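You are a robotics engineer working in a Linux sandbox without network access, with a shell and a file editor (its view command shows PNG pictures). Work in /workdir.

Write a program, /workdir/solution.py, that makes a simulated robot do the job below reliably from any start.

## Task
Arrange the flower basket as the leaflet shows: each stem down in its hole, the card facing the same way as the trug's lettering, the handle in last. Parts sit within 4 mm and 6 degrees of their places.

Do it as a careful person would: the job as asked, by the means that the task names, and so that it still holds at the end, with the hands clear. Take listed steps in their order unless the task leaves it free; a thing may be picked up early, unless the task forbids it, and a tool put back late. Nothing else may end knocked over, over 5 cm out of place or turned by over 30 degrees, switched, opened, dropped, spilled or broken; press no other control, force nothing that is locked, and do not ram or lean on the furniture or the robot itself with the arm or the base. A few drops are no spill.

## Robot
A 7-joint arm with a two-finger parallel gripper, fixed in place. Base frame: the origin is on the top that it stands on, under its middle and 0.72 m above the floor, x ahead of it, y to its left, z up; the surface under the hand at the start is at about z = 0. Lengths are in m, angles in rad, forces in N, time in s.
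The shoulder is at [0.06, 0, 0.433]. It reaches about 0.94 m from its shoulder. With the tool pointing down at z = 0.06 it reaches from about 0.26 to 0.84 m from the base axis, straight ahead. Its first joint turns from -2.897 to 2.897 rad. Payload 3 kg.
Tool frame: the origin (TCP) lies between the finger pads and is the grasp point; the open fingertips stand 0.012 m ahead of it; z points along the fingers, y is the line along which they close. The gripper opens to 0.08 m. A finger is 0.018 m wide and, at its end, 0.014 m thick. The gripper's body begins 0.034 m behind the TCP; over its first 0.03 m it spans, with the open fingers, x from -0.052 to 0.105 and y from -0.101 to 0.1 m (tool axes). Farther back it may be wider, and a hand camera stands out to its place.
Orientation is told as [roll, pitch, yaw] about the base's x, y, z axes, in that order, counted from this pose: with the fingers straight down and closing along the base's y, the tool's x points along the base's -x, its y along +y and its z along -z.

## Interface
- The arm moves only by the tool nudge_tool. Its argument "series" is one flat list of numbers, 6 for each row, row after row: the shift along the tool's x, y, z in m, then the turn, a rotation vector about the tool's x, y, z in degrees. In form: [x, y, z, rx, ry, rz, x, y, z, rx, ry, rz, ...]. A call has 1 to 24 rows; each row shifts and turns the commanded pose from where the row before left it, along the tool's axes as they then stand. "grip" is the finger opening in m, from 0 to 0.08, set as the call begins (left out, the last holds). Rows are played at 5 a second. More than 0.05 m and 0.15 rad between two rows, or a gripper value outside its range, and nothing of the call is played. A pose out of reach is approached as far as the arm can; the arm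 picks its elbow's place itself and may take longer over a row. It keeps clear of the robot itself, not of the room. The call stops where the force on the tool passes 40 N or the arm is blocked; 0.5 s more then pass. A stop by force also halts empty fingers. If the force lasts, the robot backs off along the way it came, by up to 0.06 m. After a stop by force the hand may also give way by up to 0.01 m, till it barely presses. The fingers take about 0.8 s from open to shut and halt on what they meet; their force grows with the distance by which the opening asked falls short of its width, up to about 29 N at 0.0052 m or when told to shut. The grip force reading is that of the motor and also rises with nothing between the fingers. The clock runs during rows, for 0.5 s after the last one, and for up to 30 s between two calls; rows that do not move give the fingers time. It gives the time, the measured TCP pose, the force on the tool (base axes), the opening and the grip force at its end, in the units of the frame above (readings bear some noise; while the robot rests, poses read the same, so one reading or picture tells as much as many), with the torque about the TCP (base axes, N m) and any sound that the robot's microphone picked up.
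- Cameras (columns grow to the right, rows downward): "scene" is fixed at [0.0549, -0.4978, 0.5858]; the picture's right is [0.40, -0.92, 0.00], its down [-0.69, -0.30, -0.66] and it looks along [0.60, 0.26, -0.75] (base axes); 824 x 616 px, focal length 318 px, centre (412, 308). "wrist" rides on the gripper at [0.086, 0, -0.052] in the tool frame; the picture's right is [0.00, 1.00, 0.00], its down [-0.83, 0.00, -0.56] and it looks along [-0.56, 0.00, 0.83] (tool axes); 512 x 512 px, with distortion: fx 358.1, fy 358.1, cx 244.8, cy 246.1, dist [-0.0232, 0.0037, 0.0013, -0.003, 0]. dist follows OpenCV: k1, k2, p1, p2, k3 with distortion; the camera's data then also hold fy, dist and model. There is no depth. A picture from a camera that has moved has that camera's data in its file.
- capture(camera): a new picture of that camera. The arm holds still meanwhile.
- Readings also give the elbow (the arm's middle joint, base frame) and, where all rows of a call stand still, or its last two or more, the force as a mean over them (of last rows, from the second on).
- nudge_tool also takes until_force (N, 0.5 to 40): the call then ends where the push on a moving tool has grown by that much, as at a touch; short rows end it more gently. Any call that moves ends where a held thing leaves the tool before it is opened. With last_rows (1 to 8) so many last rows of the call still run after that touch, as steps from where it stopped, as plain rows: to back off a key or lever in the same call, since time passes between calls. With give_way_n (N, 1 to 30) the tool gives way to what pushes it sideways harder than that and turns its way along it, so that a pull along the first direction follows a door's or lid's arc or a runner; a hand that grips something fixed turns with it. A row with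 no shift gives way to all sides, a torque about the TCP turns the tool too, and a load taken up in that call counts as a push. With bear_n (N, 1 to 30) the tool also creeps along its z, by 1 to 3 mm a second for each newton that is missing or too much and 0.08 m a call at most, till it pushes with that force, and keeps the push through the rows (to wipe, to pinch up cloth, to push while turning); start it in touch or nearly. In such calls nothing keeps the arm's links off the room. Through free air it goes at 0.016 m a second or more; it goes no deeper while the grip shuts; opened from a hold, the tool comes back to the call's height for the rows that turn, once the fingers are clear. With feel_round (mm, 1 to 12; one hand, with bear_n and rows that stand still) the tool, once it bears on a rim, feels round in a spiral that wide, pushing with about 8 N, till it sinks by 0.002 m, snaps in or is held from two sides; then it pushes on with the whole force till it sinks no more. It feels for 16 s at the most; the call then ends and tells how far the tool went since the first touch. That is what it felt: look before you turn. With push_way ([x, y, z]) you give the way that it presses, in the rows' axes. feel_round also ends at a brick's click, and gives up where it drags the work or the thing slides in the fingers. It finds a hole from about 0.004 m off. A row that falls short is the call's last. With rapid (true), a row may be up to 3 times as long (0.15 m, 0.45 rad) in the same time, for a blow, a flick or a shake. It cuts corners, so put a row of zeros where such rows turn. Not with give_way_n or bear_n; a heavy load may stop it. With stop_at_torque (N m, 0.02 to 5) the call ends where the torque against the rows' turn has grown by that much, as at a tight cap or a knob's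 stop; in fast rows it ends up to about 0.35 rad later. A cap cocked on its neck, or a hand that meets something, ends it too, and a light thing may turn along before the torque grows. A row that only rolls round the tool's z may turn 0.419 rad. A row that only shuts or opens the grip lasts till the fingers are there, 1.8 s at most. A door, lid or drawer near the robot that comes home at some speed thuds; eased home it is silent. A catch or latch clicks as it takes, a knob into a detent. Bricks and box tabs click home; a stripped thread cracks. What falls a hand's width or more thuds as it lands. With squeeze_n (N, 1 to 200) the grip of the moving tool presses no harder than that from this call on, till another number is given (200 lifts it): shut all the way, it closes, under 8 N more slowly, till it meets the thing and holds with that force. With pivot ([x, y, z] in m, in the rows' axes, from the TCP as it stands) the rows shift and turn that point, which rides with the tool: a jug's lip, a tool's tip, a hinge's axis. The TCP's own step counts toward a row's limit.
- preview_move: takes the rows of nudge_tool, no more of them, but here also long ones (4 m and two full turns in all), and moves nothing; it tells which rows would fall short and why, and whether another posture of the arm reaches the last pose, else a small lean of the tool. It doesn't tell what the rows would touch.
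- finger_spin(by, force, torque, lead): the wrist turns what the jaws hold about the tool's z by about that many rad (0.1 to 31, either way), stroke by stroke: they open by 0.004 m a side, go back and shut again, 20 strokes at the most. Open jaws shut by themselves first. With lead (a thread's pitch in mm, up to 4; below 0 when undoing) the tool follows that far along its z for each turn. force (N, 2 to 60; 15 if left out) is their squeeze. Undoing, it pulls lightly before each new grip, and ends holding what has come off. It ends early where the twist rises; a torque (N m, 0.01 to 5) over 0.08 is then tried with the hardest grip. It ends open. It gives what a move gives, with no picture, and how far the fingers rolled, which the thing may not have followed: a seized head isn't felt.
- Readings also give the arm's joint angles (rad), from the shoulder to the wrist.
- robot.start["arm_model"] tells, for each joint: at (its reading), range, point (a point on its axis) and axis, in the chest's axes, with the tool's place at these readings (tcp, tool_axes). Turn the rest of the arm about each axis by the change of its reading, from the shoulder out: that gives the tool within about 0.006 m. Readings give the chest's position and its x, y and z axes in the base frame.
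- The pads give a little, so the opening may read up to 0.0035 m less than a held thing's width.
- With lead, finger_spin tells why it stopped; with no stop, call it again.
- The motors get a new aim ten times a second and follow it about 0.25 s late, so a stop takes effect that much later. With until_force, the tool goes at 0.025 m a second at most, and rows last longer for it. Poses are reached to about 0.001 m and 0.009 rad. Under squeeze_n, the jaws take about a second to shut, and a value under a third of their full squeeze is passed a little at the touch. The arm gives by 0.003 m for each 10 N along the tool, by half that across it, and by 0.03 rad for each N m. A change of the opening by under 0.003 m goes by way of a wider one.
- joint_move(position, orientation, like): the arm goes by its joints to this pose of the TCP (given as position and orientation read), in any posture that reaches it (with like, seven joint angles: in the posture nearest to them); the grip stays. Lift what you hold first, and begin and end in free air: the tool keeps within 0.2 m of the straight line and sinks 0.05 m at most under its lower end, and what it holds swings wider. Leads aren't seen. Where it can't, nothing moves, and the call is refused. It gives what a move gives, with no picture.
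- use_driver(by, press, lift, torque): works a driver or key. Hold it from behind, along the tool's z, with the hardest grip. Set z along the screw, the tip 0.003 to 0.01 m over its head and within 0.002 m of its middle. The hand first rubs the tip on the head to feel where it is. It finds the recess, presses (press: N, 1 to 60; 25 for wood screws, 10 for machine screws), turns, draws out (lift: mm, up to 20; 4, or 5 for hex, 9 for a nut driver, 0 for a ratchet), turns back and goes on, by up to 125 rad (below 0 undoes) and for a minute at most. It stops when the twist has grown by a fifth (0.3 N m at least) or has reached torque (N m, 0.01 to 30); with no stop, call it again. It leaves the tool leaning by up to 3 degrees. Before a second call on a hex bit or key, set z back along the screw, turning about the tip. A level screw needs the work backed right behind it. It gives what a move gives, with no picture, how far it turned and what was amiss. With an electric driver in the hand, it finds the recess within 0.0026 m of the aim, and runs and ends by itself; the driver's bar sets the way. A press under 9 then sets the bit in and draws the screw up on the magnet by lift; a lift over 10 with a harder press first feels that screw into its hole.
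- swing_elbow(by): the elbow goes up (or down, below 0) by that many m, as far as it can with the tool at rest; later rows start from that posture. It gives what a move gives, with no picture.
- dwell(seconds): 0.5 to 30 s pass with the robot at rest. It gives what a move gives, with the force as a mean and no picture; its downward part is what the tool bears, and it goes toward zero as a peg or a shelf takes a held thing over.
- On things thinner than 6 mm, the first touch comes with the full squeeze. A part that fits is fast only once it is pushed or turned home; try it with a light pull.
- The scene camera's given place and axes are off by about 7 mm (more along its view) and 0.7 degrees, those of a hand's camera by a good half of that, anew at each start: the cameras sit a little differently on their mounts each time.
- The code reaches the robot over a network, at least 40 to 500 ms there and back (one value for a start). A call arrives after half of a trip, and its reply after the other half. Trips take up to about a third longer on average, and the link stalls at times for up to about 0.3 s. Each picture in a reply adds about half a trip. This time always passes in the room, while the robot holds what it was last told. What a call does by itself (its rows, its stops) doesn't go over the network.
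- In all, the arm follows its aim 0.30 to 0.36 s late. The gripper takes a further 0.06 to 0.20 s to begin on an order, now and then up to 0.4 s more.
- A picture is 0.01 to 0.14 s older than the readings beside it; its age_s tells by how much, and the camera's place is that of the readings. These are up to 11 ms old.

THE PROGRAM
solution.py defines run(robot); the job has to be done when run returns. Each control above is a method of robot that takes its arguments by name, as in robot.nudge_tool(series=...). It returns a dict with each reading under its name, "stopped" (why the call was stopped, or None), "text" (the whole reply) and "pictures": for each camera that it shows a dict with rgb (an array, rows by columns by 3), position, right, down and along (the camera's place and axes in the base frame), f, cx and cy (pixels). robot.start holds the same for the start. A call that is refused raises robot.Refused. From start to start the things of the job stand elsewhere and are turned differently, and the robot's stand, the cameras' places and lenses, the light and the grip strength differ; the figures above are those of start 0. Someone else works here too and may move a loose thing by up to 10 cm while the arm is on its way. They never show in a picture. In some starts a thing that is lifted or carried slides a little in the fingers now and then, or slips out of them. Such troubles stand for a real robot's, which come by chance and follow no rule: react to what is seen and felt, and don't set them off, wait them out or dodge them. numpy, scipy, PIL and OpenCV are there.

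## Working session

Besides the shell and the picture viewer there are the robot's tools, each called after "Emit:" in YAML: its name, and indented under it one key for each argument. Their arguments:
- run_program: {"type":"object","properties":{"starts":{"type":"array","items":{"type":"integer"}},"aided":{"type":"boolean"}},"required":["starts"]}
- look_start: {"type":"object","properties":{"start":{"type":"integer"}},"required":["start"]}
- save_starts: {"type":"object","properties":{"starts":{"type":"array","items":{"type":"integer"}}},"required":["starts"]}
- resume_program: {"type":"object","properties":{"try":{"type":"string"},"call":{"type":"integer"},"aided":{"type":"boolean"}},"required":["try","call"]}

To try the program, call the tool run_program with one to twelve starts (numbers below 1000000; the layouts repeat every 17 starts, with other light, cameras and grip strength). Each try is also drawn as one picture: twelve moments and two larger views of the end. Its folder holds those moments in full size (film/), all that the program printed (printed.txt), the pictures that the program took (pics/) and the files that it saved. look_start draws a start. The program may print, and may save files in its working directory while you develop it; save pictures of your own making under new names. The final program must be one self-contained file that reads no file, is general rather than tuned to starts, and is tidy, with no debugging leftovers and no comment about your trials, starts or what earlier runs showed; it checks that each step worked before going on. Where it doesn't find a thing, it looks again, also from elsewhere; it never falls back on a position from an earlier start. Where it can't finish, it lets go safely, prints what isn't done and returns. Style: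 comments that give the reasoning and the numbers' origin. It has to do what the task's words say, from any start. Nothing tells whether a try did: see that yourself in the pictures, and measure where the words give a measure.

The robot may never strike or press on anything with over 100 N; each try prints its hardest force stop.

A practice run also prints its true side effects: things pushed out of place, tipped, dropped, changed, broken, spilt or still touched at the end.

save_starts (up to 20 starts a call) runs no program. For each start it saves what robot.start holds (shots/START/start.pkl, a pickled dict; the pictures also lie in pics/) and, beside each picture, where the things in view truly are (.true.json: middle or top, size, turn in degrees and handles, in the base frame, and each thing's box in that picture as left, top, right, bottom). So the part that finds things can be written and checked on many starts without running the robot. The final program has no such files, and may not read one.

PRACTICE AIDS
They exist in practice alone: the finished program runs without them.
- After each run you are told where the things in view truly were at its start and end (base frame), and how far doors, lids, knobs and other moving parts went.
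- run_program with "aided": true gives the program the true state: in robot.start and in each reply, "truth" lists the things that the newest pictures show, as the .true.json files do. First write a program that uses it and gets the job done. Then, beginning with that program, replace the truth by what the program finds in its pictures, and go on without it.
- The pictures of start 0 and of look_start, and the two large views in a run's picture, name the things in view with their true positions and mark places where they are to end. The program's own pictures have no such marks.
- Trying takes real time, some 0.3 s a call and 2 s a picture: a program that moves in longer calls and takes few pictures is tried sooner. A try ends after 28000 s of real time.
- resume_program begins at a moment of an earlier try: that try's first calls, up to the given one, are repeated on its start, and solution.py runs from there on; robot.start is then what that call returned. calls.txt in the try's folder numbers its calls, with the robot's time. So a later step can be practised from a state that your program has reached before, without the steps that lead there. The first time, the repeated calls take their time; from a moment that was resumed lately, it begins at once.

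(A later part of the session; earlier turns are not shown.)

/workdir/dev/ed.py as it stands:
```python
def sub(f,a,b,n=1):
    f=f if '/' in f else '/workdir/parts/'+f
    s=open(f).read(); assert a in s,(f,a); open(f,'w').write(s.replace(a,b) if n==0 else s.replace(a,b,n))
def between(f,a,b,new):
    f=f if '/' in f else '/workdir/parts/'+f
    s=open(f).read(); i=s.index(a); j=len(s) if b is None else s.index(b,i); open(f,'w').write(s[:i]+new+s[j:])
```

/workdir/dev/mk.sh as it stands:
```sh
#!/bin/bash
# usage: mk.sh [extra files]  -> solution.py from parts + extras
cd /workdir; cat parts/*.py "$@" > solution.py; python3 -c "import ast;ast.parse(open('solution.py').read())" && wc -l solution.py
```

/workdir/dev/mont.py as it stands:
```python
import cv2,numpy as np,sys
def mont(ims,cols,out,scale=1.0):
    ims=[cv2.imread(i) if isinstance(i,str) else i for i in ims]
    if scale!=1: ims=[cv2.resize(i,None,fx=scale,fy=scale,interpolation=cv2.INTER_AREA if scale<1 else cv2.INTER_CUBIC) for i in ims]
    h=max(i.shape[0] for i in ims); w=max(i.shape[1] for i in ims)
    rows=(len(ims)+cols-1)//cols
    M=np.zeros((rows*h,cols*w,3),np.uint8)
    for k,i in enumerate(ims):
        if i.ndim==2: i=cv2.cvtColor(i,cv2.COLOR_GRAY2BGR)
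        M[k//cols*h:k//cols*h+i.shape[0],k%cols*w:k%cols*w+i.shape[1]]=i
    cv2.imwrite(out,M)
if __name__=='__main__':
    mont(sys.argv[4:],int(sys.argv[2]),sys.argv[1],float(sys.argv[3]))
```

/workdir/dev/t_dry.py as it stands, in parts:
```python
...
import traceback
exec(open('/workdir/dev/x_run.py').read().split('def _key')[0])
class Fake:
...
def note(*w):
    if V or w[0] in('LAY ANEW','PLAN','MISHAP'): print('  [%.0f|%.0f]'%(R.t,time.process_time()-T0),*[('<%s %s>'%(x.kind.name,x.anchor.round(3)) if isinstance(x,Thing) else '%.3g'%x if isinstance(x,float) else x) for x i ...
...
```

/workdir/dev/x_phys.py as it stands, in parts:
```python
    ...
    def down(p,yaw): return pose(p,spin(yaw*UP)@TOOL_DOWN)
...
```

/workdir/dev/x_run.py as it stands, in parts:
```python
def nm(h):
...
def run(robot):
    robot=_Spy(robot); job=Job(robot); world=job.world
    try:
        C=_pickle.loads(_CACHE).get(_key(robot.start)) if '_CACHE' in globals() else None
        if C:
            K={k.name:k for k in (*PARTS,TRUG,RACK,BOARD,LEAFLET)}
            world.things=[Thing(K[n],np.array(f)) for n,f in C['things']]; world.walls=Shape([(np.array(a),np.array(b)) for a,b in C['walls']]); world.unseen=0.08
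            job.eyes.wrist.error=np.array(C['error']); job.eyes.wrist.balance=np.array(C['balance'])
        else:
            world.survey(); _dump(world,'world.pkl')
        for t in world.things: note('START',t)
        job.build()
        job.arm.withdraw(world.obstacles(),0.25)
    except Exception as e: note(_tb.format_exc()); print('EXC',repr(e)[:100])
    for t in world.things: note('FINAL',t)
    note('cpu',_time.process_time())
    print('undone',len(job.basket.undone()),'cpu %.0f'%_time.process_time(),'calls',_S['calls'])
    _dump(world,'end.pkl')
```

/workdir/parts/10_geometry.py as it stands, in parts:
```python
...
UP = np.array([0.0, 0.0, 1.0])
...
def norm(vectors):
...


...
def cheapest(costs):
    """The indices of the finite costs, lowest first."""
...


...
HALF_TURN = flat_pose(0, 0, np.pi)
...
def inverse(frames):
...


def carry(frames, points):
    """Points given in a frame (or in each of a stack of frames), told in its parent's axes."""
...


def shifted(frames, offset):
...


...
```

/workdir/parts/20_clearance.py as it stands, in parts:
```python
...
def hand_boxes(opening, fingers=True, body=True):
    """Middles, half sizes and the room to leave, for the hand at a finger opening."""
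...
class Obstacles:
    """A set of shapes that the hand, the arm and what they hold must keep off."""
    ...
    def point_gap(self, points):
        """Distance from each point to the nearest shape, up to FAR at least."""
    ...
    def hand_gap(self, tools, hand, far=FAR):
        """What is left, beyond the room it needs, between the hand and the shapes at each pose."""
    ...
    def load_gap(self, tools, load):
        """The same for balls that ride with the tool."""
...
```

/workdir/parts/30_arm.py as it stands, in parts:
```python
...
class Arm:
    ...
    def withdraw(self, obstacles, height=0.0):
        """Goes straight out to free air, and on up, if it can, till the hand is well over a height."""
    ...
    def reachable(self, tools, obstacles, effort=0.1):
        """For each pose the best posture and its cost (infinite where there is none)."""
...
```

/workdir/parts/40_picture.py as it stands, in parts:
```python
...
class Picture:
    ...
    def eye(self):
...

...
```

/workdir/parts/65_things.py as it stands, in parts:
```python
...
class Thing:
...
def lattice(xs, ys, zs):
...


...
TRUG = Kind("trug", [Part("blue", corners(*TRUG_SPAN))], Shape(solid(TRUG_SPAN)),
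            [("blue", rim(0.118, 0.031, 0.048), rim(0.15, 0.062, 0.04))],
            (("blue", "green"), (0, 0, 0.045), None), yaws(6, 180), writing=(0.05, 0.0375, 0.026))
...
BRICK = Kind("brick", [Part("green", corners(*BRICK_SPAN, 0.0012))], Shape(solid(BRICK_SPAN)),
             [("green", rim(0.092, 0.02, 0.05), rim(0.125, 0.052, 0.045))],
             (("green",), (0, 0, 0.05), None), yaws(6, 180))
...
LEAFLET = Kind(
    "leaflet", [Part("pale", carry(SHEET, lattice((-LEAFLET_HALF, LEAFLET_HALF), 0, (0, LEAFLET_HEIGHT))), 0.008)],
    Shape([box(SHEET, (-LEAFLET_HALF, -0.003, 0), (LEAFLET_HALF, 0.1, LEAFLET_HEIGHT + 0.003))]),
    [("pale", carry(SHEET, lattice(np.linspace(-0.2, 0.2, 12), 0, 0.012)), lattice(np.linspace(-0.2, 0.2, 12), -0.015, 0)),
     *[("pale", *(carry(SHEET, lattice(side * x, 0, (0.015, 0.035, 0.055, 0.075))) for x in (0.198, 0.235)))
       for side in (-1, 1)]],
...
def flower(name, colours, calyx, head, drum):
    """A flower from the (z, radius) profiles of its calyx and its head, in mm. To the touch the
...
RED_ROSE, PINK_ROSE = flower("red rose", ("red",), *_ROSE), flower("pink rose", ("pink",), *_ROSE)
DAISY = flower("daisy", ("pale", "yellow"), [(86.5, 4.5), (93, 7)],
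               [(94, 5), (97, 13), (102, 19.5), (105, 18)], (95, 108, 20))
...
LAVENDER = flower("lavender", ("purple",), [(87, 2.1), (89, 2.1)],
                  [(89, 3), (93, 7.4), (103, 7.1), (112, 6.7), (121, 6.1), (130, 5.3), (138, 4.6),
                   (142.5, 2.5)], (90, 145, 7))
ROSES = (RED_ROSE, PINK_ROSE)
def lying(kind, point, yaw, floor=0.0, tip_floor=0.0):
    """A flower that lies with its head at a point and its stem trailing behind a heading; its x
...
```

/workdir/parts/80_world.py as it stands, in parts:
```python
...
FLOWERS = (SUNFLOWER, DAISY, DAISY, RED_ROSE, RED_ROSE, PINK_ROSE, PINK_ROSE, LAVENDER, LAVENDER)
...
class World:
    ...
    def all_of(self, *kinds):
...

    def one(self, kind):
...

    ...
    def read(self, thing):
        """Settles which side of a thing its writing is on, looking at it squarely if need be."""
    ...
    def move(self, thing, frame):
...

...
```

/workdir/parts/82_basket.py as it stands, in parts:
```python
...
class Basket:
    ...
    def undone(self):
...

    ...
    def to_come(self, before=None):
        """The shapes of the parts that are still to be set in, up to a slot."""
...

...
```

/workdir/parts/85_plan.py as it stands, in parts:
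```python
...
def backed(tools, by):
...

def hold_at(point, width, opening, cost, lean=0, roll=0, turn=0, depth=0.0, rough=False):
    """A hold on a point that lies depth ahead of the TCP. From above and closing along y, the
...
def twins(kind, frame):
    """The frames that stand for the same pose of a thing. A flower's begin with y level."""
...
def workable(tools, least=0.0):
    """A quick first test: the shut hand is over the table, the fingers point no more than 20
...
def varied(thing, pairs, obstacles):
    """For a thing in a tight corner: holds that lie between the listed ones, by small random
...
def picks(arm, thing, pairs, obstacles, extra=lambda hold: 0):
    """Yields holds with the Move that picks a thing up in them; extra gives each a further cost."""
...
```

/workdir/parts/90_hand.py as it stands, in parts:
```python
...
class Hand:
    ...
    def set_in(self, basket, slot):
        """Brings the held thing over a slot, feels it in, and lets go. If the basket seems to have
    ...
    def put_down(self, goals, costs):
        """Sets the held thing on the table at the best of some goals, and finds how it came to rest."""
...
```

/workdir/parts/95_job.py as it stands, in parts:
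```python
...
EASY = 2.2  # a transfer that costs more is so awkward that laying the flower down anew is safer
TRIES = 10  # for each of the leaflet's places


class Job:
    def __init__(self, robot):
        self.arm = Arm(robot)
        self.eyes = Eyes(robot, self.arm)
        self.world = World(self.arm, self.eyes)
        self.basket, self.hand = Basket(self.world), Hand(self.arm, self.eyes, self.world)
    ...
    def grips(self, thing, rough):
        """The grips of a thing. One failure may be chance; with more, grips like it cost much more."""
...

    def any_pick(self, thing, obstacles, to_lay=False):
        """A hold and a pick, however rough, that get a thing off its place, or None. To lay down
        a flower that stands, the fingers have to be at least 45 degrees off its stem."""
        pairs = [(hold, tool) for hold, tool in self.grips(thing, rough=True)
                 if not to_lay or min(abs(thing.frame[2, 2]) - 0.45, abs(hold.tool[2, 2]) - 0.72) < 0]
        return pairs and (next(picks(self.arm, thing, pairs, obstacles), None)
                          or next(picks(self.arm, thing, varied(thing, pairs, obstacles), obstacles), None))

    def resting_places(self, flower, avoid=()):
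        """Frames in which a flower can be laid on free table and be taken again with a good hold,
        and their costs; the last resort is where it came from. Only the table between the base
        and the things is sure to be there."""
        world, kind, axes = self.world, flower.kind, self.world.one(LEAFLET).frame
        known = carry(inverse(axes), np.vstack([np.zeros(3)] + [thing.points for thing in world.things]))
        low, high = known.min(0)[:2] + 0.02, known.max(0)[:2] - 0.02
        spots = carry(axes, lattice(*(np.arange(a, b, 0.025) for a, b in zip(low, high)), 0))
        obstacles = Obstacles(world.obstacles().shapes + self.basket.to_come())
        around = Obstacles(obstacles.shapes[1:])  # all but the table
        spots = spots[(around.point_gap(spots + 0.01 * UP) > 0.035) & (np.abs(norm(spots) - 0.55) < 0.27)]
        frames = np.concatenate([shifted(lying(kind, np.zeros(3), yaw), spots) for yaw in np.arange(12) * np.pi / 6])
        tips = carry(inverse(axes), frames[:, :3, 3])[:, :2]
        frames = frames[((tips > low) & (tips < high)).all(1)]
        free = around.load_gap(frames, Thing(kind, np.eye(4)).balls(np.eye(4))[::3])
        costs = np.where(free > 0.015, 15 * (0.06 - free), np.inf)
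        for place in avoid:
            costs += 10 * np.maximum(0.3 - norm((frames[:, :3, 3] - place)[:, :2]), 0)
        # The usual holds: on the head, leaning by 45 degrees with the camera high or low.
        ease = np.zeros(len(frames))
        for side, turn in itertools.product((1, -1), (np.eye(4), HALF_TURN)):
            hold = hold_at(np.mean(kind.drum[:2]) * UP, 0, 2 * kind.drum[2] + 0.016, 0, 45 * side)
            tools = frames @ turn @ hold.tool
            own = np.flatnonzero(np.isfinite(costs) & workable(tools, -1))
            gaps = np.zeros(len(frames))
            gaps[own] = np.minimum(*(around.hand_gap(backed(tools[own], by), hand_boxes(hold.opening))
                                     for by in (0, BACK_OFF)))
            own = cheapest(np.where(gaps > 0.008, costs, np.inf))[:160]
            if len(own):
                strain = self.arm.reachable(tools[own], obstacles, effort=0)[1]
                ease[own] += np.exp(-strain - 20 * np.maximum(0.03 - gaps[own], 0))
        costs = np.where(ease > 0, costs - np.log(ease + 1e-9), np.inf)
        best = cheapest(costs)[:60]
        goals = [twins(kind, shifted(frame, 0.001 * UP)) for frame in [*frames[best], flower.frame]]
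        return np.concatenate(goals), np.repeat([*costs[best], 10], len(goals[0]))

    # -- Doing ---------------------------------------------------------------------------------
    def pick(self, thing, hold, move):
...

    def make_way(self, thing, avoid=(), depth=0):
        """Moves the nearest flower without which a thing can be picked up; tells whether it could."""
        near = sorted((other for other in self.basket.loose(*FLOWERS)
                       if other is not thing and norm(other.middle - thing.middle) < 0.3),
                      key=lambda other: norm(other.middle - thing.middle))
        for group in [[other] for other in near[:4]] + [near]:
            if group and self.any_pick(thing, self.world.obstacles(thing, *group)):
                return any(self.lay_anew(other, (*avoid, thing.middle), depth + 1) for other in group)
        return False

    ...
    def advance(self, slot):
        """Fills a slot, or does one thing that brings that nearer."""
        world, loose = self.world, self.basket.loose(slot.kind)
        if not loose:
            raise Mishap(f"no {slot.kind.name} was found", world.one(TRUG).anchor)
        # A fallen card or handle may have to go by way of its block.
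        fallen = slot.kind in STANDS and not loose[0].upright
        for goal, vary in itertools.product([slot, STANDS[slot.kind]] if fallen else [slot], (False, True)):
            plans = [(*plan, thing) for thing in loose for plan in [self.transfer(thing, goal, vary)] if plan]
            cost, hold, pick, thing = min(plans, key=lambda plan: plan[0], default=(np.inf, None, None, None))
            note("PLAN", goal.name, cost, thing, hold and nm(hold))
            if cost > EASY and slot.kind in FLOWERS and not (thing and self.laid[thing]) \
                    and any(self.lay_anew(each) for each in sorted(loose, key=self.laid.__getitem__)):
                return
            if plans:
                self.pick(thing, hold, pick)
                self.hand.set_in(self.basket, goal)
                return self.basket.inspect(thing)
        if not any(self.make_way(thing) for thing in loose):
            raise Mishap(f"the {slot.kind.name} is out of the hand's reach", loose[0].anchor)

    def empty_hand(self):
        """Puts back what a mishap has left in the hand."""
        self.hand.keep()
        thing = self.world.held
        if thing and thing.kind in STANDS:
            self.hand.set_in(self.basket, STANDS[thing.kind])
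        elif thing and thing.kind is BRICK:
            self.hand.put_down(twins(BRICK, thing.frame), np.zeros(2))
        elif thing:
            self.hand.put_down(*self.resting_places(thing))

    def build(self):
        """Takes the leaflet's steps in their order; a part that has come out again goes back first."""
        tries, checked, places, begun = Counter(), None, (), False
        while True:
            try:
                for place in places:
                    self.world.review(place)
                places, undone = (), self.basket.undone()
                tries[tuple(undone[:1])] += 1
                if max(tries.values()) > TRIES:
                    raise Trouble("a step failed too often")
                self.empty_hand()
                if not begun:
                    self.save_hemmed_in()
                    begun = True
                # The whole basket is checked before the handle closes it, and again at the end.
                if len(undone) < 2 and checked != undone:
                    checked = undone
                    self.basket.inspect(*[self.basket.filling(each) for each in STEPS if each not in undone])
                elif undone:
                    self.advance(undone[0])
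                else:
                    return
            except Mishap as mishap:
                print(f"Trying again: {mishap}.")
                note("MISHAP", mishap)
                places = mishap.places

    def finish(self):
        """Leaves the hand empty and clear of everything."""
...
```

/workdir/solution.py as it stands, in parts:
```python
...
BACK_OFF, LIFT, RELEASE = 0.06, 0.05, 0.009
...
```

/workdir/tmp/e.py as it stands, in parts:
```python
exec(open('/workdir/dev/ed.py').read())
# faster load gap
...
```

```bash
cd /workdir && python3 - <<'EOF'
exec(open('/workdir/dev/ed.py').read())
sub('95_job.py','''        frames = np.concatenate([shifted(lying(kind, np.zeros(3), yaw), spots) for yaw in np.arange(12) * np.pi / 6])
''','''        frames = np.concatenate([shifted(lying(kind, np.zeros(3), yaw, 0, None if kind in ROSES else 0), spots)
                                 for yaw in np.arange(12) * np.pi / 6])
''')
sub('95_job.py','''        best = cheapest(costs)[:60]
        goals = [twins(kind, shifted(frame, 0.001 * UP)) for frame in [*frames[best], flower.frame]]
        return np.concatenate(goals), np.repeat([*costs[best], 10], len(goals[0]))
''','''        best = cheapest(costs)[:50]
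        frames, costs = [*frames[best], flower.frame], np.append(costs[best], 10)
        # Where the fingers would touch the table first, they let go a little over it.
        goals = [twins(kind, shifted(frame, height * UP)) for height in (0.001, 0.008) for frame in frames]
        return np.concatenate(goals), np.repeat([costs, costs + 1.5], len(goals[0]))
''')
EOF
export OMP_NUM_THREADS=1; (nohup python3 dev/t_dry.py 1 3 5 7 9 11 13 15 > tmp/dryA.txt 2>&1 &) ; (nohup python3 dev/t_dry.py 16 2 4 6 8 10 12 14 > tmp/dryB.txt 2>&1 &); sleep 300; cat tmp/dryA.txt tmp/dryB.txt
```

```text
LAYOUT 1
  [0|8] LAY ANEW <daisy [0.168 0.085 0.02 ]> -108/w40/z102/o56R 3.48
  [40|23] LAY ANEW <red rose [ 0.181 -0.001  0.015]> 95/w4/z14/o33R 3.28
  [84|39] PLAN brick in the trug 0.459 <brick [ 0.618 -0.2    0.058]> 0/w54/z54/o80
  [127|44] PLAN card in hole 3 of the front row 0.406 <card [ 0.687 -0.156  0.068]> 9/w40/z66/o58
  [178|54] PLAN pink rose in hole 2 of the front row 1.82 <pink rose [0.181 0.451 0.015]> -65/w30/z63/o46
  [234|59] PLAN pink rose in hole 4 of the front row inf None None
  [234|60] LAY ANEW <pink rose [ 0.327 -0.044  0.015]> -105/w4/z14/o20R 2.33
  [275|68] PLAN pink rose in hole 4 of the front row 0.714 <pink rose [ 0.265 -0.236  0.016]> 45/w30/z63/o46
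  [328|74] PLAN red rose in hole 1 of the front row 0.904 <red rose [ 0.336 -0.306  0.016]> 55/w30/z63/o46
  [373|78] PLAN red rose in hole 5 of the front row inf None None
  [373|83] LAY ANEW <lavender [0.265 0.273 0.124]> 45/w14/z118/o30 0.226
  [410|88] PLAN red rose in hole 5 of the front row inf None None
  [410|89] LAY ANEW <red rose [0.306 0.339 0.015]> rim/w18/z63/o34R 3.06
  [453|98] PLAN red rose in hole 5 of the front row 0.587 <red rose [ 0.407 -0.377  0.016]> 75/w30/z63/o46
  [492|104] PLAN daisy in hole 2 of the back row 0.246 <daisy [ 0.495 -0.429  0.021]> 35/w40/z102/o56
  [535|107] PLAN daisy in hole 4 of the back row inf None None
  [535|109] LAY ANEW <daisy [0.382 0.25  0.021]> 87/w40/z102/o56R 2.14
  [579|118] PLAN daisy in hole 4 of the back row 0.216 <daisy [ 0.441 -0.376  0.021]> 35/w40/z102/o56
  [618|123] PLAN sunflower in hole 3 of the back row 0.94 <sunflower [0.098 0.454 0.027]> 45/w54/z136/o70
  [676|138] PLAN lavender in hole 1 of the back row 0.815 <lavender [0.195 0.346 0.124]> 20/w14/z118/o30
  [714|144] PLAN lavender in hole 5 of the back row 1.03 <lavender [ 0.351 -0.253  0.016]> 35/w14/z118/o30
  [778|154] PLAN handle in the trug 0.568 <handle [ 0.732 -0.144  0.203]> 20/w14/z195/o40
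END 1 undone 0 t 838 cpu 163 calls 344 pics 77
LAYOUT 3
  [0|12] PLAN brick in the trug 1.45 <brick [ 0.28  -0.062  0.058]> 12/w54/z54/o80
  [63|24] PLAN card in hole 3 of the front row 0.916 <card [0.327 0.019 0.068]> 9/w40/z66/o58
  [116|32] PLAN pink rose in hole 2 of the front row inf None None
  [116|33] LAY ANEW <pink rose [0.414 0.494 0.015]> -90/w4/z14/o20R 0.695
  [151|41] PLAN pink rose in hole 2 of the front row 0.771 <pink rose [0.042 0.552 0.016]> 45/w30/z63/o46
  [189|46] PLAN pink rose in hole 4 of the front row 1.69 <pink rose [0.217 0.701 0.023]> 65/w4/z34/o20
  [234|51] PLAN red rose in hole 1 of the front row 0.789 <red rose [0.138 0.793 0.015]> 75/w30/z63/o46
  [271|54] PLAN red rose in hole 5 of the front row inf None None
  [271|55] LAY ANEW <red rose [0.274 0.475 0.015]> -105/w4/z34/o21 1.97
  [310|65] PLAN red rose in hole 5 of the front row 0.676 <red rose [0.039 0.6   0.016]> 55/w30/z63/o46
  [348|69] PLAN daisy in hole 2 of the back row inf None None
  [348|70] LAY ANEW <daisy [0.186 0.248 0.02 ]> -103/w40/z102/o51R 1.38
  [387|82] PLAN daisy in hole 2 of the back row 0.271 <daisy [0.062 0.626 0.021]> 45/w40/z102/o56
  [423|86] PLAN daisy in hole 4 of the back row inf None None
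  [423|88] LAY ANEW <daisy [0.136 0.506 0.02 ]> rim/w13/z102/o29R 2.1
  [457|100] PLAN daisy in hole 4 of the back row 0.219 <daisy [-0.007  0.547  0.021]> 35/w40/z102/o56
  [492|107] PLAN sunflower in hole 3 of the back row 1.11 <sunflower [0.179 0.517 0.027]> 90/w54/z136/o70
/workdir/parts/30_arm.py:183: UserWarning: Gimbal lock detected. Setting third angle to zero since it is not possible to uniquely determine all angles.
  self._read(self.robot.joint_move(position=tool[:3, 3].tolist(),
/workdir/parts/30_arm.py:142: UserWarning: Gimbal lock detected. Setting third angle to zero since it is not possible to uniquely determine all angles.
  self._read(self.robot.nudge_tool(series=rows.round(6).ravel().tolist(), **options))
  [531|127] PLAN lavender in hole 1 of the back row 0.0936 <lavender [0.384 0.606 0.124]> 0/w14/z118/o30
LAYOUT 16
  [0|25] PLAN brick in the trug 1.12 <brick [0.307 0.048 0.058]> -24/w54/z54/o80
  [47|32] PLAN card in hole 3 of the front row 0.358 <card [0.371 0.006 0.068]> 9/w40/z66/o58
  [91|38] PLAN pink rose in hole 2 of the front row 1.77 <pink rose [0.22  0.532 0.023]> -75/w4/z34/o20
  [137|40] PLAN pink rose in hole 4 of the front row inf None None
  [137|41] LAY ANEW <pink rose [0.266 0.266 0.015]> -105/w4/z34/o20 1.35
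  [182|52] PLAN pink rose in hole 4 of the front row 0.935 <pink rose [0.027 0.379 0.016]> 55/w30/z63/o46
  [225|58] PLAN red rose in hole 1 of the front row 1.86 <red rose [0.174 0.776 0.015]> 55/w4/z34/o20
  [272|62] PLAN red rose in hole 5 of the front row inf None None
  [272|69] LAY ANEW <lavender [0.382 0.706 0.124]> -45/w14/z118/o30 0.24
  [309|74] PLAN red rose in hole 5 of the front row inf None None
  [309|82] LAY ANEW <lavender [0.382 0.706 0.125]> -45/w14/z118/o30 0.227
  [344|87] PLAN red rose in hole 5 of the front row inf None None
  [344|95] LAY ANEW <lavender [0.382 0.706 0.126]> -45/w14/z118/o30 0.227
  [380|101] PLAN red rose in hole 5 of the front row inf None None
  [380|109] LAY ANEW <lavender [0.382 0.706 0.127]> -45/w14/z118/o30 0.227
  [415|114] PLAN red rose in hole 5 of the front row inf None None
  [415|120] LAY ANEW <lavender [0.382 0.706 0.128]> -45/w14/z118/o30 0.227
  [450|124] PLAN red rose in hole 5 of the front row inf None None
  [450|130] LAY ANEW <lavender [0.382 0.706 0.129]> -45/w14/z118/o30 0.227
  [485|134] PLAN red rose in hole 5 of the front row inf None None
  [485|140] LAY ANEW <lavender [0.382 0.706 0.13 ]> -45/w14/z118/o30 0.227
  [520|144] PLAN red rose in hole 5 of the front row inf None None
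  [520|150] LAY ANEW <lavender [0.382 0.706 0.131]> -45/w14/z118/o30 0.227
  [555|153] PLAN red rose in hole 5 of the front row inf None None
  [555|160] LAY ANEW <lavender [0.382 0.706 0.132]> -45/w14/z118/o30 0.227
  [591|163] PLAN red rose in hole 5 of the front row inf None None
  [591|170] LAY ANEW <lavender [0.382 0.706 0.133]> -45/w14/z118/o30 0.227
Traceback (most recent call last):
  File "/workdir/dev/t_dry.py", line 41, in <module>
    try: job.build()
         ~~~~~~~~~^^
  File "/workdir/parts/95_job.py", line 166, in build
    raise Trouble("a step failed too often")
Trouble: a step failed too often
END 16 undone 7 t 626 cpu 175 calls 270 pics 55
LAYOUT 2
  [0|16] PLAN brick in the trug 0.922 <brick [ 0.263 -0.148  0.058]> -36/w54/z54/o80
  [43|21] PLAN card in hole 3 of the front row 0.666 <card [ 0.34  -0.154  0.068]> 9/w40/z66/o58
  [106|29] PLAN pink rose in hole 2 of the front row inf None None
  [106|32] LAY ANEW <pink rose [0.434 0.408 0.015]> -91/w18/z63/o35R 3.28
  [145|41] PLAN pink rose in hole 2 of the front row 0.628 <pink rose [0.021 0.382 0.016]> 45/w30/z63/o46
  [181|43] PLAN pink rose in hole 4 of the front row inf None None
  [181|45] LAY ANEW <pink rose [0.315 0.683 0.011]> 135/w4/z14/o20R 0.983
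  [224|51] PLAN pink rose in hole 4 of the front row inf None None
  [224|54] LAY ANEW <pink rose [0.315 0.683 0.012]> 135/w4/z14/o20R 0.943
  [268|60] PLAN pink rose in hole 4 of the front row inf None None
  [268|62] LAY ANEW <pink rose [0.315 0.683 0.013]> 135/w4/z14/o20R 0.878
  [301|67] PLAN pink rose in hole 4 of the front row inf None None
  [301|70] LAY ANEW <pink rose [0.315 0.683 0.014]> 135/w4/z14/o20R 0.883
  [336|75] PLAN pink rose in hole 4 of the front row inf None None
  [336|77] LAY ANEW <pink rose [0.315 0.683 0.015]> 135/w4/z14/o20R 0.886
  [370|84] PLAN pink rose in hole 4 of the front row inf None None
  [370|86] LAY ANEW <pink rose [0.315 0.683 0.016]> 135/w4/z14/o20R 0.887
  [404|92] PLAN pink rose in hole 4 of the front row inf None None
  [404|95] LAY ANEW <pink rose [0.315 0.683 0.017]> 135/w4/z14/o20R 0.888
  [438|100] PLAN pink rose in hole 4 of the front row inf None None
  [438|102] LAY ANEW <pink rose [0.315 0.683 0.018]> 135/w4/z14/o20R 0.888
  [472|107] PLAN pink rose in hole 4 of the front row inf None None
  [472|109] LAY ANEW <pink rose [0.315 0.683 0.019]> 135/w4/z14/o20R 0.888
```

```bash
cd /workdir && pkill -f t_dry; export OMP_NUM_THREADS=1; python3 - <<'EOF'
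exec(open('/workdir/dev/lib.py').read())
for kind in (RED_ROSE,DAISY,LAVENDER):
  f=lying(kind,np.array([0.5,0,0]),0)
  for side in (1,-1):
    for n,t in enumerate((np.eye(4),HALF_TURN)):
        h=hold_at(np.mean(kind.drum[:2]) * UP, 0, 2 * kind.drum[2] + 0.016, 0, 45 * side)
        T=f@t@h.tool
        print(kind.name,side,n,T[2,2].round(2),carry(T,(0.11,0,-0.044)),workable(T[None],-0.015))
EOF
```

```text
red rose 1 0 -0.86 [0.4283 0.     0.1111] [ True]
red rose 1 1 0.51 [ 0.4811 -0.     -0.1002] [False]
red rose -1 0 0.51 [0.5943 0.     0.0884] [False]
red rose -1 1 -0.86 [ 0.617  -0.     -0.0021] [ True]
daisy 1 0 -0.83 [0.4335 0.     0.1189] [ True]
daisy 1 1 0.56 [ 0.4749 -0.     -0.0949] [False]
daisy -1 0 0.56 [0.598  0.     0.0874] [False]
daisy -1 1 -0.83 [ 0.6158 -0.     -0.0043] [ True]
lavender 1 0 -0.75 [0.4472 0.     0.1146] [ True]
lavender 1 1 0.67 [ 0.4596 -0.     -0.1028] [False]
lavender -1 0 0.67 [0.6061 0.     0.0613] [False]
lavender -1 1 -0.75 [ 0.6114 -0.     -0.0319] [False]
```

```bash
cd /workdir && python3 - <<'EOF'
exec(open('/workdir/dev/ed.py').read())
between('95_job.py','    def any_pick(','    def make_way(','''    def any_pick(self, thing, obstacles, to_lay=False):
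        """A hold and a pick, however rough, that get a thing off its place, or None; if asked,
        one in which the hand stays over the table as it lays the thing down."""
        pairs = self.grips(thing, rough=True)
        if to_lay:
            frames = twins(thing.kind, shifted(resting(thing.kind, 0), (0.5, 0, DROP)))
            pairs = [(hold, tool) for hold, tool in pairs if workable(frames @ hold.tool, 0.001).any()]
        return pairs and (next(picks(self.arm, thing, pairs, obstacles), None)
                          or next(picks(self.arm, thing, varied(thing, pairs, obstacles), obstacles), None))

    def resting_places(self, kind, avoid=()):
        """Frames in which a flower can be laid on free table and be taken again with a good hold,
        and their costs. Only the table between the base and the things is sure to be there."""
        world, axes = self.world, self.world.one(LEAFLET).frame
        known = carry(inverse(axes), np.vstack([np.zeros(3)] + [thing.points for thing in world.things]))
        low, high = known.min(0)[:2] + 0.02, known.max(0)[:2] - 0.02
        spots = carry(axes, lattice(*(np.arange(a, b, 0.025) for a, b in zip(low, high)), 0))
        obstacles = Obstacles(world.obstacles().shapes + self.basket.to_come())
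        around = Obstacles(obstacles.shapes[1:])  # all but the table
        spots = spots[(around.point_gap(spots + 0.01 * UP) > 0.035) & (np.abs(norm(spots) - 0.55) < 0.27)]
        balls = Thing(kind, np.eye(4)).balls(np.eye(4))[::3]
        usual = hold_at(np.mean(kind.drum[:2]) * UP, 0, 2 * kind.drum[2] + 0.016, 0, lean=45)
        goals, goal_costs = [], []
        # The hold decides which headings the arm can serve, so each heading offers its best places.
        for yaw in np.arange(12) * np.pi / 6:
            frames = shifted(resting(kind, yaw), spots)
            tips = carry(inverse(axes), frames[:, :3, 3])[:, :2]
            frames = frames[((tips > low) & (tips < high)).all(1)]
            tools, free = frames @ usual.tool, around.load_gap(frames, balls)
            gaps = np.minimum(*(around.hand_gap(backed(tools, by), hand_boxes(usual.opening)) for by in (0, BACK_OFF)))
            costs = np.where((free > 0.015) & (gaps > 0.008), 15 * (0.06 - free) + 20 * np.maximum(0.03 - gaps, 0), np.inf)
            for place in avoid:
                costs += 10 * np.maximum(0.3 - norm((frames[:, :3, 3] - place)[:, :2]), 0)
            own = cheapest(costs)[:75:3]
            costs = costs[own] + (self.arm.reachable(tools[own], obstacles, effort=0)[1] if len(own) else 0)
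            for best, (height, extra) in itertools.product(cheapest(costs)[:4], ((0.001, 0), (DROP, 1))):
                goals += list(twins(kind, shifted(frames[own[best]], height * UP)))
                goal_costs += [costs[best] + extra] * (len(goals) - len(goal_costs))
        return np.reshape(goals, (-1, 4, 4)), np.array(goal_costs)

    # -- Doing ---------------------------------------------------------------------------------

    @contextlib.contextmanager
    def holding(self, thing, hold, move):
        """Picks a thing up; the pick counts as failed unless all that follows it goes well."""
        self.failed.append(move.stops[1])
        self.hand.pick(thing, hold, move)
        yield
        self.failed.pop()

    def lay_anew(self, thing, avoid=(), depth=0):
        """Moves a flower to free table, and before it one that is in its way; tells whether it could."""
        found = self.any_pick(thing, self.world.obstacles(thing), to_lay=True)
        if found:
            note("LAY ANEW", thing, nm(found[0]), found[1].cost)
            with self.holding(thing, *found):
                self.hand.put_down(*self.resting_places(thing.kind, avoid))
            self.laid[thing] += 1
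            return True
        return depth < 2 and self.make_way(thing, avoid, depth)

''')
sub('95_job.py','''                self.pick(thing, hold, pick)
                self.hand.set_in(self.basket, goal)
''','''                with self.holding(thing, hold, pick):
                    self.hand.set_in(self.basket, goal)
''')
between('95_job.py','        elif thing and thing.kind is BRICK:','    def build(','''        elif thing:
            back = twins(thing.kind, thing.frame)
            goals, costs = self.resting_places(thing.kind) if thing.kind in FLOWERS else (back[:0], [])
            self.hand.put_down(np.concatenate([goals, back]), np.append(costs, [10] * len(back)))

''')
sub('95_job.py','''TRIES = 10  # for each of the leaflet's places
''','''TRIES = 10  # for each of the leaflet's places
DROP = 0.008  # where the fingers would touch the table first, they let go of a flower this high


def resting(kind, yaw):
    """How a flower comes to lie on the table, with its head over the origin."""
    return lying(kind, np.zeros(3), yaw, tip_floor=None if kind in ROSES else 0)
''')
EOF
export OMP_NUM_THREADS=1; (nohup python3 -W ignore dev/t_dry.py 2 1 3 5 7 9 11 13 15 > tmp/dryA.txt 2>&1 &) ; (nohup python3 -W ignore dev/t_dry.py 16 4 6 8 10 12 14 > tmp/dryB.txt 2>&1 &); sleep 240; cat tmp/dryA.txt tmp/dryB.txt
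```

```text
LAYOUT 2
  [0|17] PLAN brick in the trug 0.922 <brick [ 0.263 -0.148  0.058]> -36/w54/z54/o80
  [43|24] PLAN card in hole 3 of the front row 0.666 <card [ 0.34  -0.154  0.068]> 9/w40/z66/o58
  [106|32] PLAN pink rose in hole 2 of the front row inf None None
  [106|34] LAY ANEW <pink rose [0.434 0.408 0.015]> -91/w18/z63/o35R 3.28
  [143|41] PLAN pink rose in hole 2 of the front row 0.699 <pink rose [0.021 0.532 0.016]> 45/w30/z63/o46
  [183|44] PLAN pink rose in hole 4 of the front row inf None None
  [183|45] LAY ANEW <pink rose [0.315 0.683 0.011]> 120/w4/z14/o20R 1.07
  [226|54] PLAN pink rose in hole 4 of the front row 0.48 <pink rose [0.022 0.558 0.023]> 45/w30/z63/o46
  [265|58] PLAN red rose in hole 1 of the front row inf None None
  [265|59] LAY ANEW <red rose [0.444 0.502 0.015]> 67/w30/z63/o41R 1.61
  [309|67] PLAN red rose in hole 1 of the front row 0.626 <red rose [0.046 0.557 0.016]> 45/w30/z63/o46
  [348|70] PLAN red rose in hole 5 of the front row inf None None
  [348|71] LAY ANEW <red rose [0.41  0.155 0.015]> -105/w4/z34/o21 2.84
  [389|79] PLAN red rose in hole 5 of the front row 1.23 <red rose [0.022 0.583 0.016]> 45/w30/z63/o46
  [431|86] PLAN daisy in hole 2 of the back row 1.41 <daisy [0.276 0.693 0.02 ]> 65/w4/z72/o20
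  [475|91] PLAN daisy in hole 4 of the back row inf None None
  [475|93] LAY ANEW <daisy [0.2   0.205 0.02 ]> rim/w13/z102/o29R 2.8
  [514|103] PLAN daisy in hole 4 of the back row 0.199 <daisy [0.022 0.553 0.021]> 35/w40/z102/o56
  [554|108] PLAN sunflower in hole 3 of the back row 1.09 <sunflower [0.45  0.6   0.027]> 75/w54/z136/o70
  [605|129] PLAN lavender in hole 1 of the back row 0.174 <lavender [0.377 0.499 0.124]> -20/w14/z118/o30
  [645|141] PLAN lavender in hole 5 of the back row 0.731 <lavender [0.374 0.398 0.124]> 20/w14/z118/o30
  [702|152] PLAN handle in the trug 0.414 <handle [ 0.388 -0.158  0.203]> 35/w14/z195/o40
END 2 undone 0 t 781 cpu 165 calls 328 pics 76
LAYOUT 1
  [0|7] LAY ANEW <daisy [0.168 0.085 0.02 ]> -108/w40/z102/o56R 3.48
  [41|20] LAY ANEW <red rose [ 0.181 -0.001  0.015]> 95/w4/z14/o33R 3.31
  [85|39] PLAN brick in the trug 0.447 <brick [ 0.618 -0.2    0.058]> 0/w54/z54/o80
  [125|45] PLAN card in hole 3 of the front row 0.406 <card [ 0.687 -0.156  0.068]> 9/w40/z66/o58
  [176|55] PLAN pink rose in hole 2 of the front row 1.82 <pink rose [0.181 0.451 0.015]> -65/w30/z63/o46
  [233|61] PLAN pink rose in hole 4 of the front row inf None None
  [233|62] LAY ANEW <pink rose [ 0.327 -0.044  0.015]> -105/w4/z14/o20R 2.33
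LAYOUT 16
  [0|23] PLAN brick in the trug 1.12 <brick [0.307 0.048 0.058]> -24/w54/z54/o80
  [47|29] PLAN card in hole 3 of the front row 0.358 <card [0.371 0.006 0.068]> 9/w40/z66/o58
  [91|35] PLAN pink rose in hole 2 of the front row 1.77 <pink rose [0.22  0.532 0.023]> -75/w4/z34/o20
  [137|38] PLAN pink rose in hole 4 of the front row inf None None
  [137|38] LAY ANEW <pink rose [0.266 0.266 0.015]> -105/w4/z34/o20 1.35
  [180|48] PLAN pink rose in hole 4 of the front row 0.794 <pink rose [0.027 0.404 0.016]> 45/w30/z63/o46
  [217|52] PLAN red rose in hole 1 of the front row 1.86 <red rose [0.174 0.776 0.015]> 55/w4/z34/o20
  [264|55] PLAN red rose in hole 5 of the front row inf None None
  [264|63] LAY ANEW <lavender [0.382 0.706 0.124]> -75/w14/z118/o30 0.427
  [309|69] PLAN red rose in hole 5 of the front row inf None None
  [309|74] LAY ANEW <lavender [0.381 0.605 0.124]> -75/w14/z118/o30 0.386
  [347|80] PLAN red rose in hole 5 of the front row inf None None
  [347|81] LAY ANEW <red rose [0.453 0.722 0.015]> 68/w30/z63/o46R 3.49
  [385|89] PLAN red rose in hole 5 of the front row 0.724 <red rose [0.022 0.46  0.016]> 45/w30/z63/o46
  [421|94] PLAN daisy in hole 2 of the back row 2.05 <daisy [0.275 0.517 0.029]> -75/w40/z102/o56
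  [466|98] PLAN daisy in hole 4 of the back row inf None None
  [466|100] LAY ANEW <daisy [0.418 0.41  0.021]> rim/w13/z102/o29R 2.34
  [512|108] PLAN daisy in hole 4 of the back row 0.236 <daisy [0.121 0.407 0.021]> 35/w40/z102/o56
  [551|115] PLAN sunflower in hole 3 of the back row 0.946 <sunflower [0.112 0.621 0.027]> 45/w54/z136/o70
  [594|125] PLAN lavender in hole 1 of the back row 1.03 <lavender [0.025 0.358 0.016]> 35/w14/z118/o30
  [633|131] PLAN lavender in hole 5 of the back row 1.26 <lavender [0.032 0.71  0.016]> 35/w14/z118/o30
  [693|142] PLAN handle in the trug 0.278 <handle [ 0.418 -0.006  0.203]> 20/w14/z195/o40
END 16 undone 0 t 769 cpu 153 calls 312 pics 76
LAYOUT 4
  [0|18] PLAN brick in the trug 0.313 <brick [ 0.703 -0.426  0.058]> 0/w54/z54/o80
  [46|23] PLAN card in hole 3 of the front row 0.085 <card [ 0.74  -0.358  0.068]> 9/w40/z66/o58
  [91|26] PLAN pink rose in hole 2 of the front row inf None None
  [91|27] LAY ANEW <pink rose [0.201 0.011 0.016]> 89/w30/z63/o41R 2.55
  [137|36] PLAN pink rose in hole 2 of the front row 0.717 <pink rose [ 0.364 -0.298  0.016]> 45/w30/z63/o46
  [180|39] PLAN pink rose in hole 4 of the front row inf None None
  [180|40] LAY ANEW <pink rose [0.523 0.102 0.015]> rim/w18/z63/o34R 2.24
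  [223|47] PLAN pink rose in hole 4 of the front row 0.619 <pink rose [ 0.418 -0.351  0.016]> 45/w30/z63/o46
  [261|52] PLAN red rose in hole 1 of the front row 1.97 <red rose [ 0.284 -0.079  0.015]> -90/w30/z63/o46
  [312|58] PLAN red rose in hole 5 of the front row inf None None
  [312|59] LAY ANEW <red rose [0.481 0.148 0.015]> 75/w4/z34/o21 2.04
  [350|65] PLAN red rose in hole 5 of the front row 1.12 <red rose [ 0.435 -0.298  0.016]> 45/w30/z63/o46
  [391|71] PLAN daisy in hole 2 of the back row 1.13 <daisy [0.37  0.299 0.02 ]> 55/w40/z102/o56
  [441|75] PLAN daisy in hole 4 of the back row inf None None
  [441|77] LAY ANEW <daisy [0.291 0.112 0.029]> rim/w13/z102/o29R 2.11
```

```bash
cd /workdir && python3 - <<'EOF'
exec(open('/workdir/dev/ed.py').read())
sub('/workdir/dev/x_run.py','''        job.arm.withdraw(world.obstacles(),0.25)
    except Exception as e: note(_tb.format_exc()); print('EXC',repr(e)[:100])
''','''    except Exception as e: note(_tb.format_exc()); print('EXC',repr(e)[:100])
    try: job.finish()
    except Exception as e: note(_tb.format_exc()); print('EXC2',repr(e)[:100])
''')
sub('/workdir/dev/x_run.py',"len(job.basket.undone()),","len(job.basket.undone()) if world.all_of(TRUG) else 12,")
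EOF
dev/mk.sh dev/x_log.py dev/x_run.py; sleep 120; cat tmp/dryA.txt tmp/dryB.txt | grep -v PLAN | tail -32
```

```text
2760 solution.py
LAYOUT 2
  [106|34] LAY ANEW <pink rose [0.434 0.408 0.015]> -91/w18/z63/o35R 3.28
  [183|45] LAY ANEW <pink rose [0.315 0.683 0.011]> 120/w4/z14/o20R 1.07
  [265|59] LAY ANEW <red rose [0.444 0.502 0.015]> 67/w30/z63/o41R 1.61
  [348|71] LAY ANEW <red rose [0.41  0.155 0.015]> -105/w4/z34/o21 2.84
  [475|93] LAY ANEW <daisy [0.2   0.205 0.02 ]> rim/w13/z102/o29R 2.8
END 2 undone 0 t 781 cpu 165 calls 328 pics 76
LAYOUT 1
  [0|7] LAY ANEW <daisy [0.168 0.085 0.02 ]> -108/w40/z102/o56R 3.48
  [41|20] LAY ANEW <red rose [ 0.181 -0.001  0.015]> 95/w4/z14/o33R 3.31
  [233|62] LAY ANEW <pink rose [ 0.327 -0.044  0.015]> -105/w4/z14/o20R 2.33
  [354|84] LAY ANEW <lavender [0.265 0.273 0.124]> 45/w14/z118/o30 0.354
  [390|90] LAY ANEW <red rose [0.306 0.339 0.015]> rim/w18/z63/o34R 3.06
  [516|109] LAY ANEW <daisy [0.382 0.25  0.021]> 87/w40/z102/o56R 2.14
END 1 undone 0 t 812 cpu 175 calls 332 pics 77
LAYOUT 3
LAYOUT 16
  [137|38] LAY ANEW <pink rose [0.266 0.266 0.015]> -105/w4/z34/o20 1.35
  [264|63] LAY ANEW <lavender [0.382 0.706 0.124]> -75/w14/z118/o30 0.427
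  [309|74] LAY ANEW <lavender [0.381 0.605 0.124]> -75/w14/z118/o30 0.386
  [347|81] LAY ANEW <red rose [0.453 0.722 0.015]> 68/w30/z63/o46R 3.49
  [466|100] LAY ANEW <daisy [0.418 0.41  0.021]> rim/w13/z102/o29R 2.34
END 16 undone 0 t 769 cpu 153 calls 312 pics 76
LAYOUT 4
  [91|27] LAY ANEW <pink rose [0.201 0.011 0.016]> 89/w30/z63/o41R 2.55
  [180|40] LAY ANEW <pink rose [0.523 0.102 0.015]> rim/w18/z63/o34R 2.24
  [312|59] LAY ANEW <red rose [0.481 0.148 0.015]> 75/w4/z34/o21 2.04
  [441|77] LAY ANEW <daisy [0.291 0.112 0.029]> rim/w13/z102/o29R 2.11
END 4 undone 0 t 720 cpu 151 calls 315 pics 72
LAYOUT 6
  [140|36] LAY ANEW <pink rose [0.359 0.038 0.015]> 90/w4/z34/o20 0.908
```

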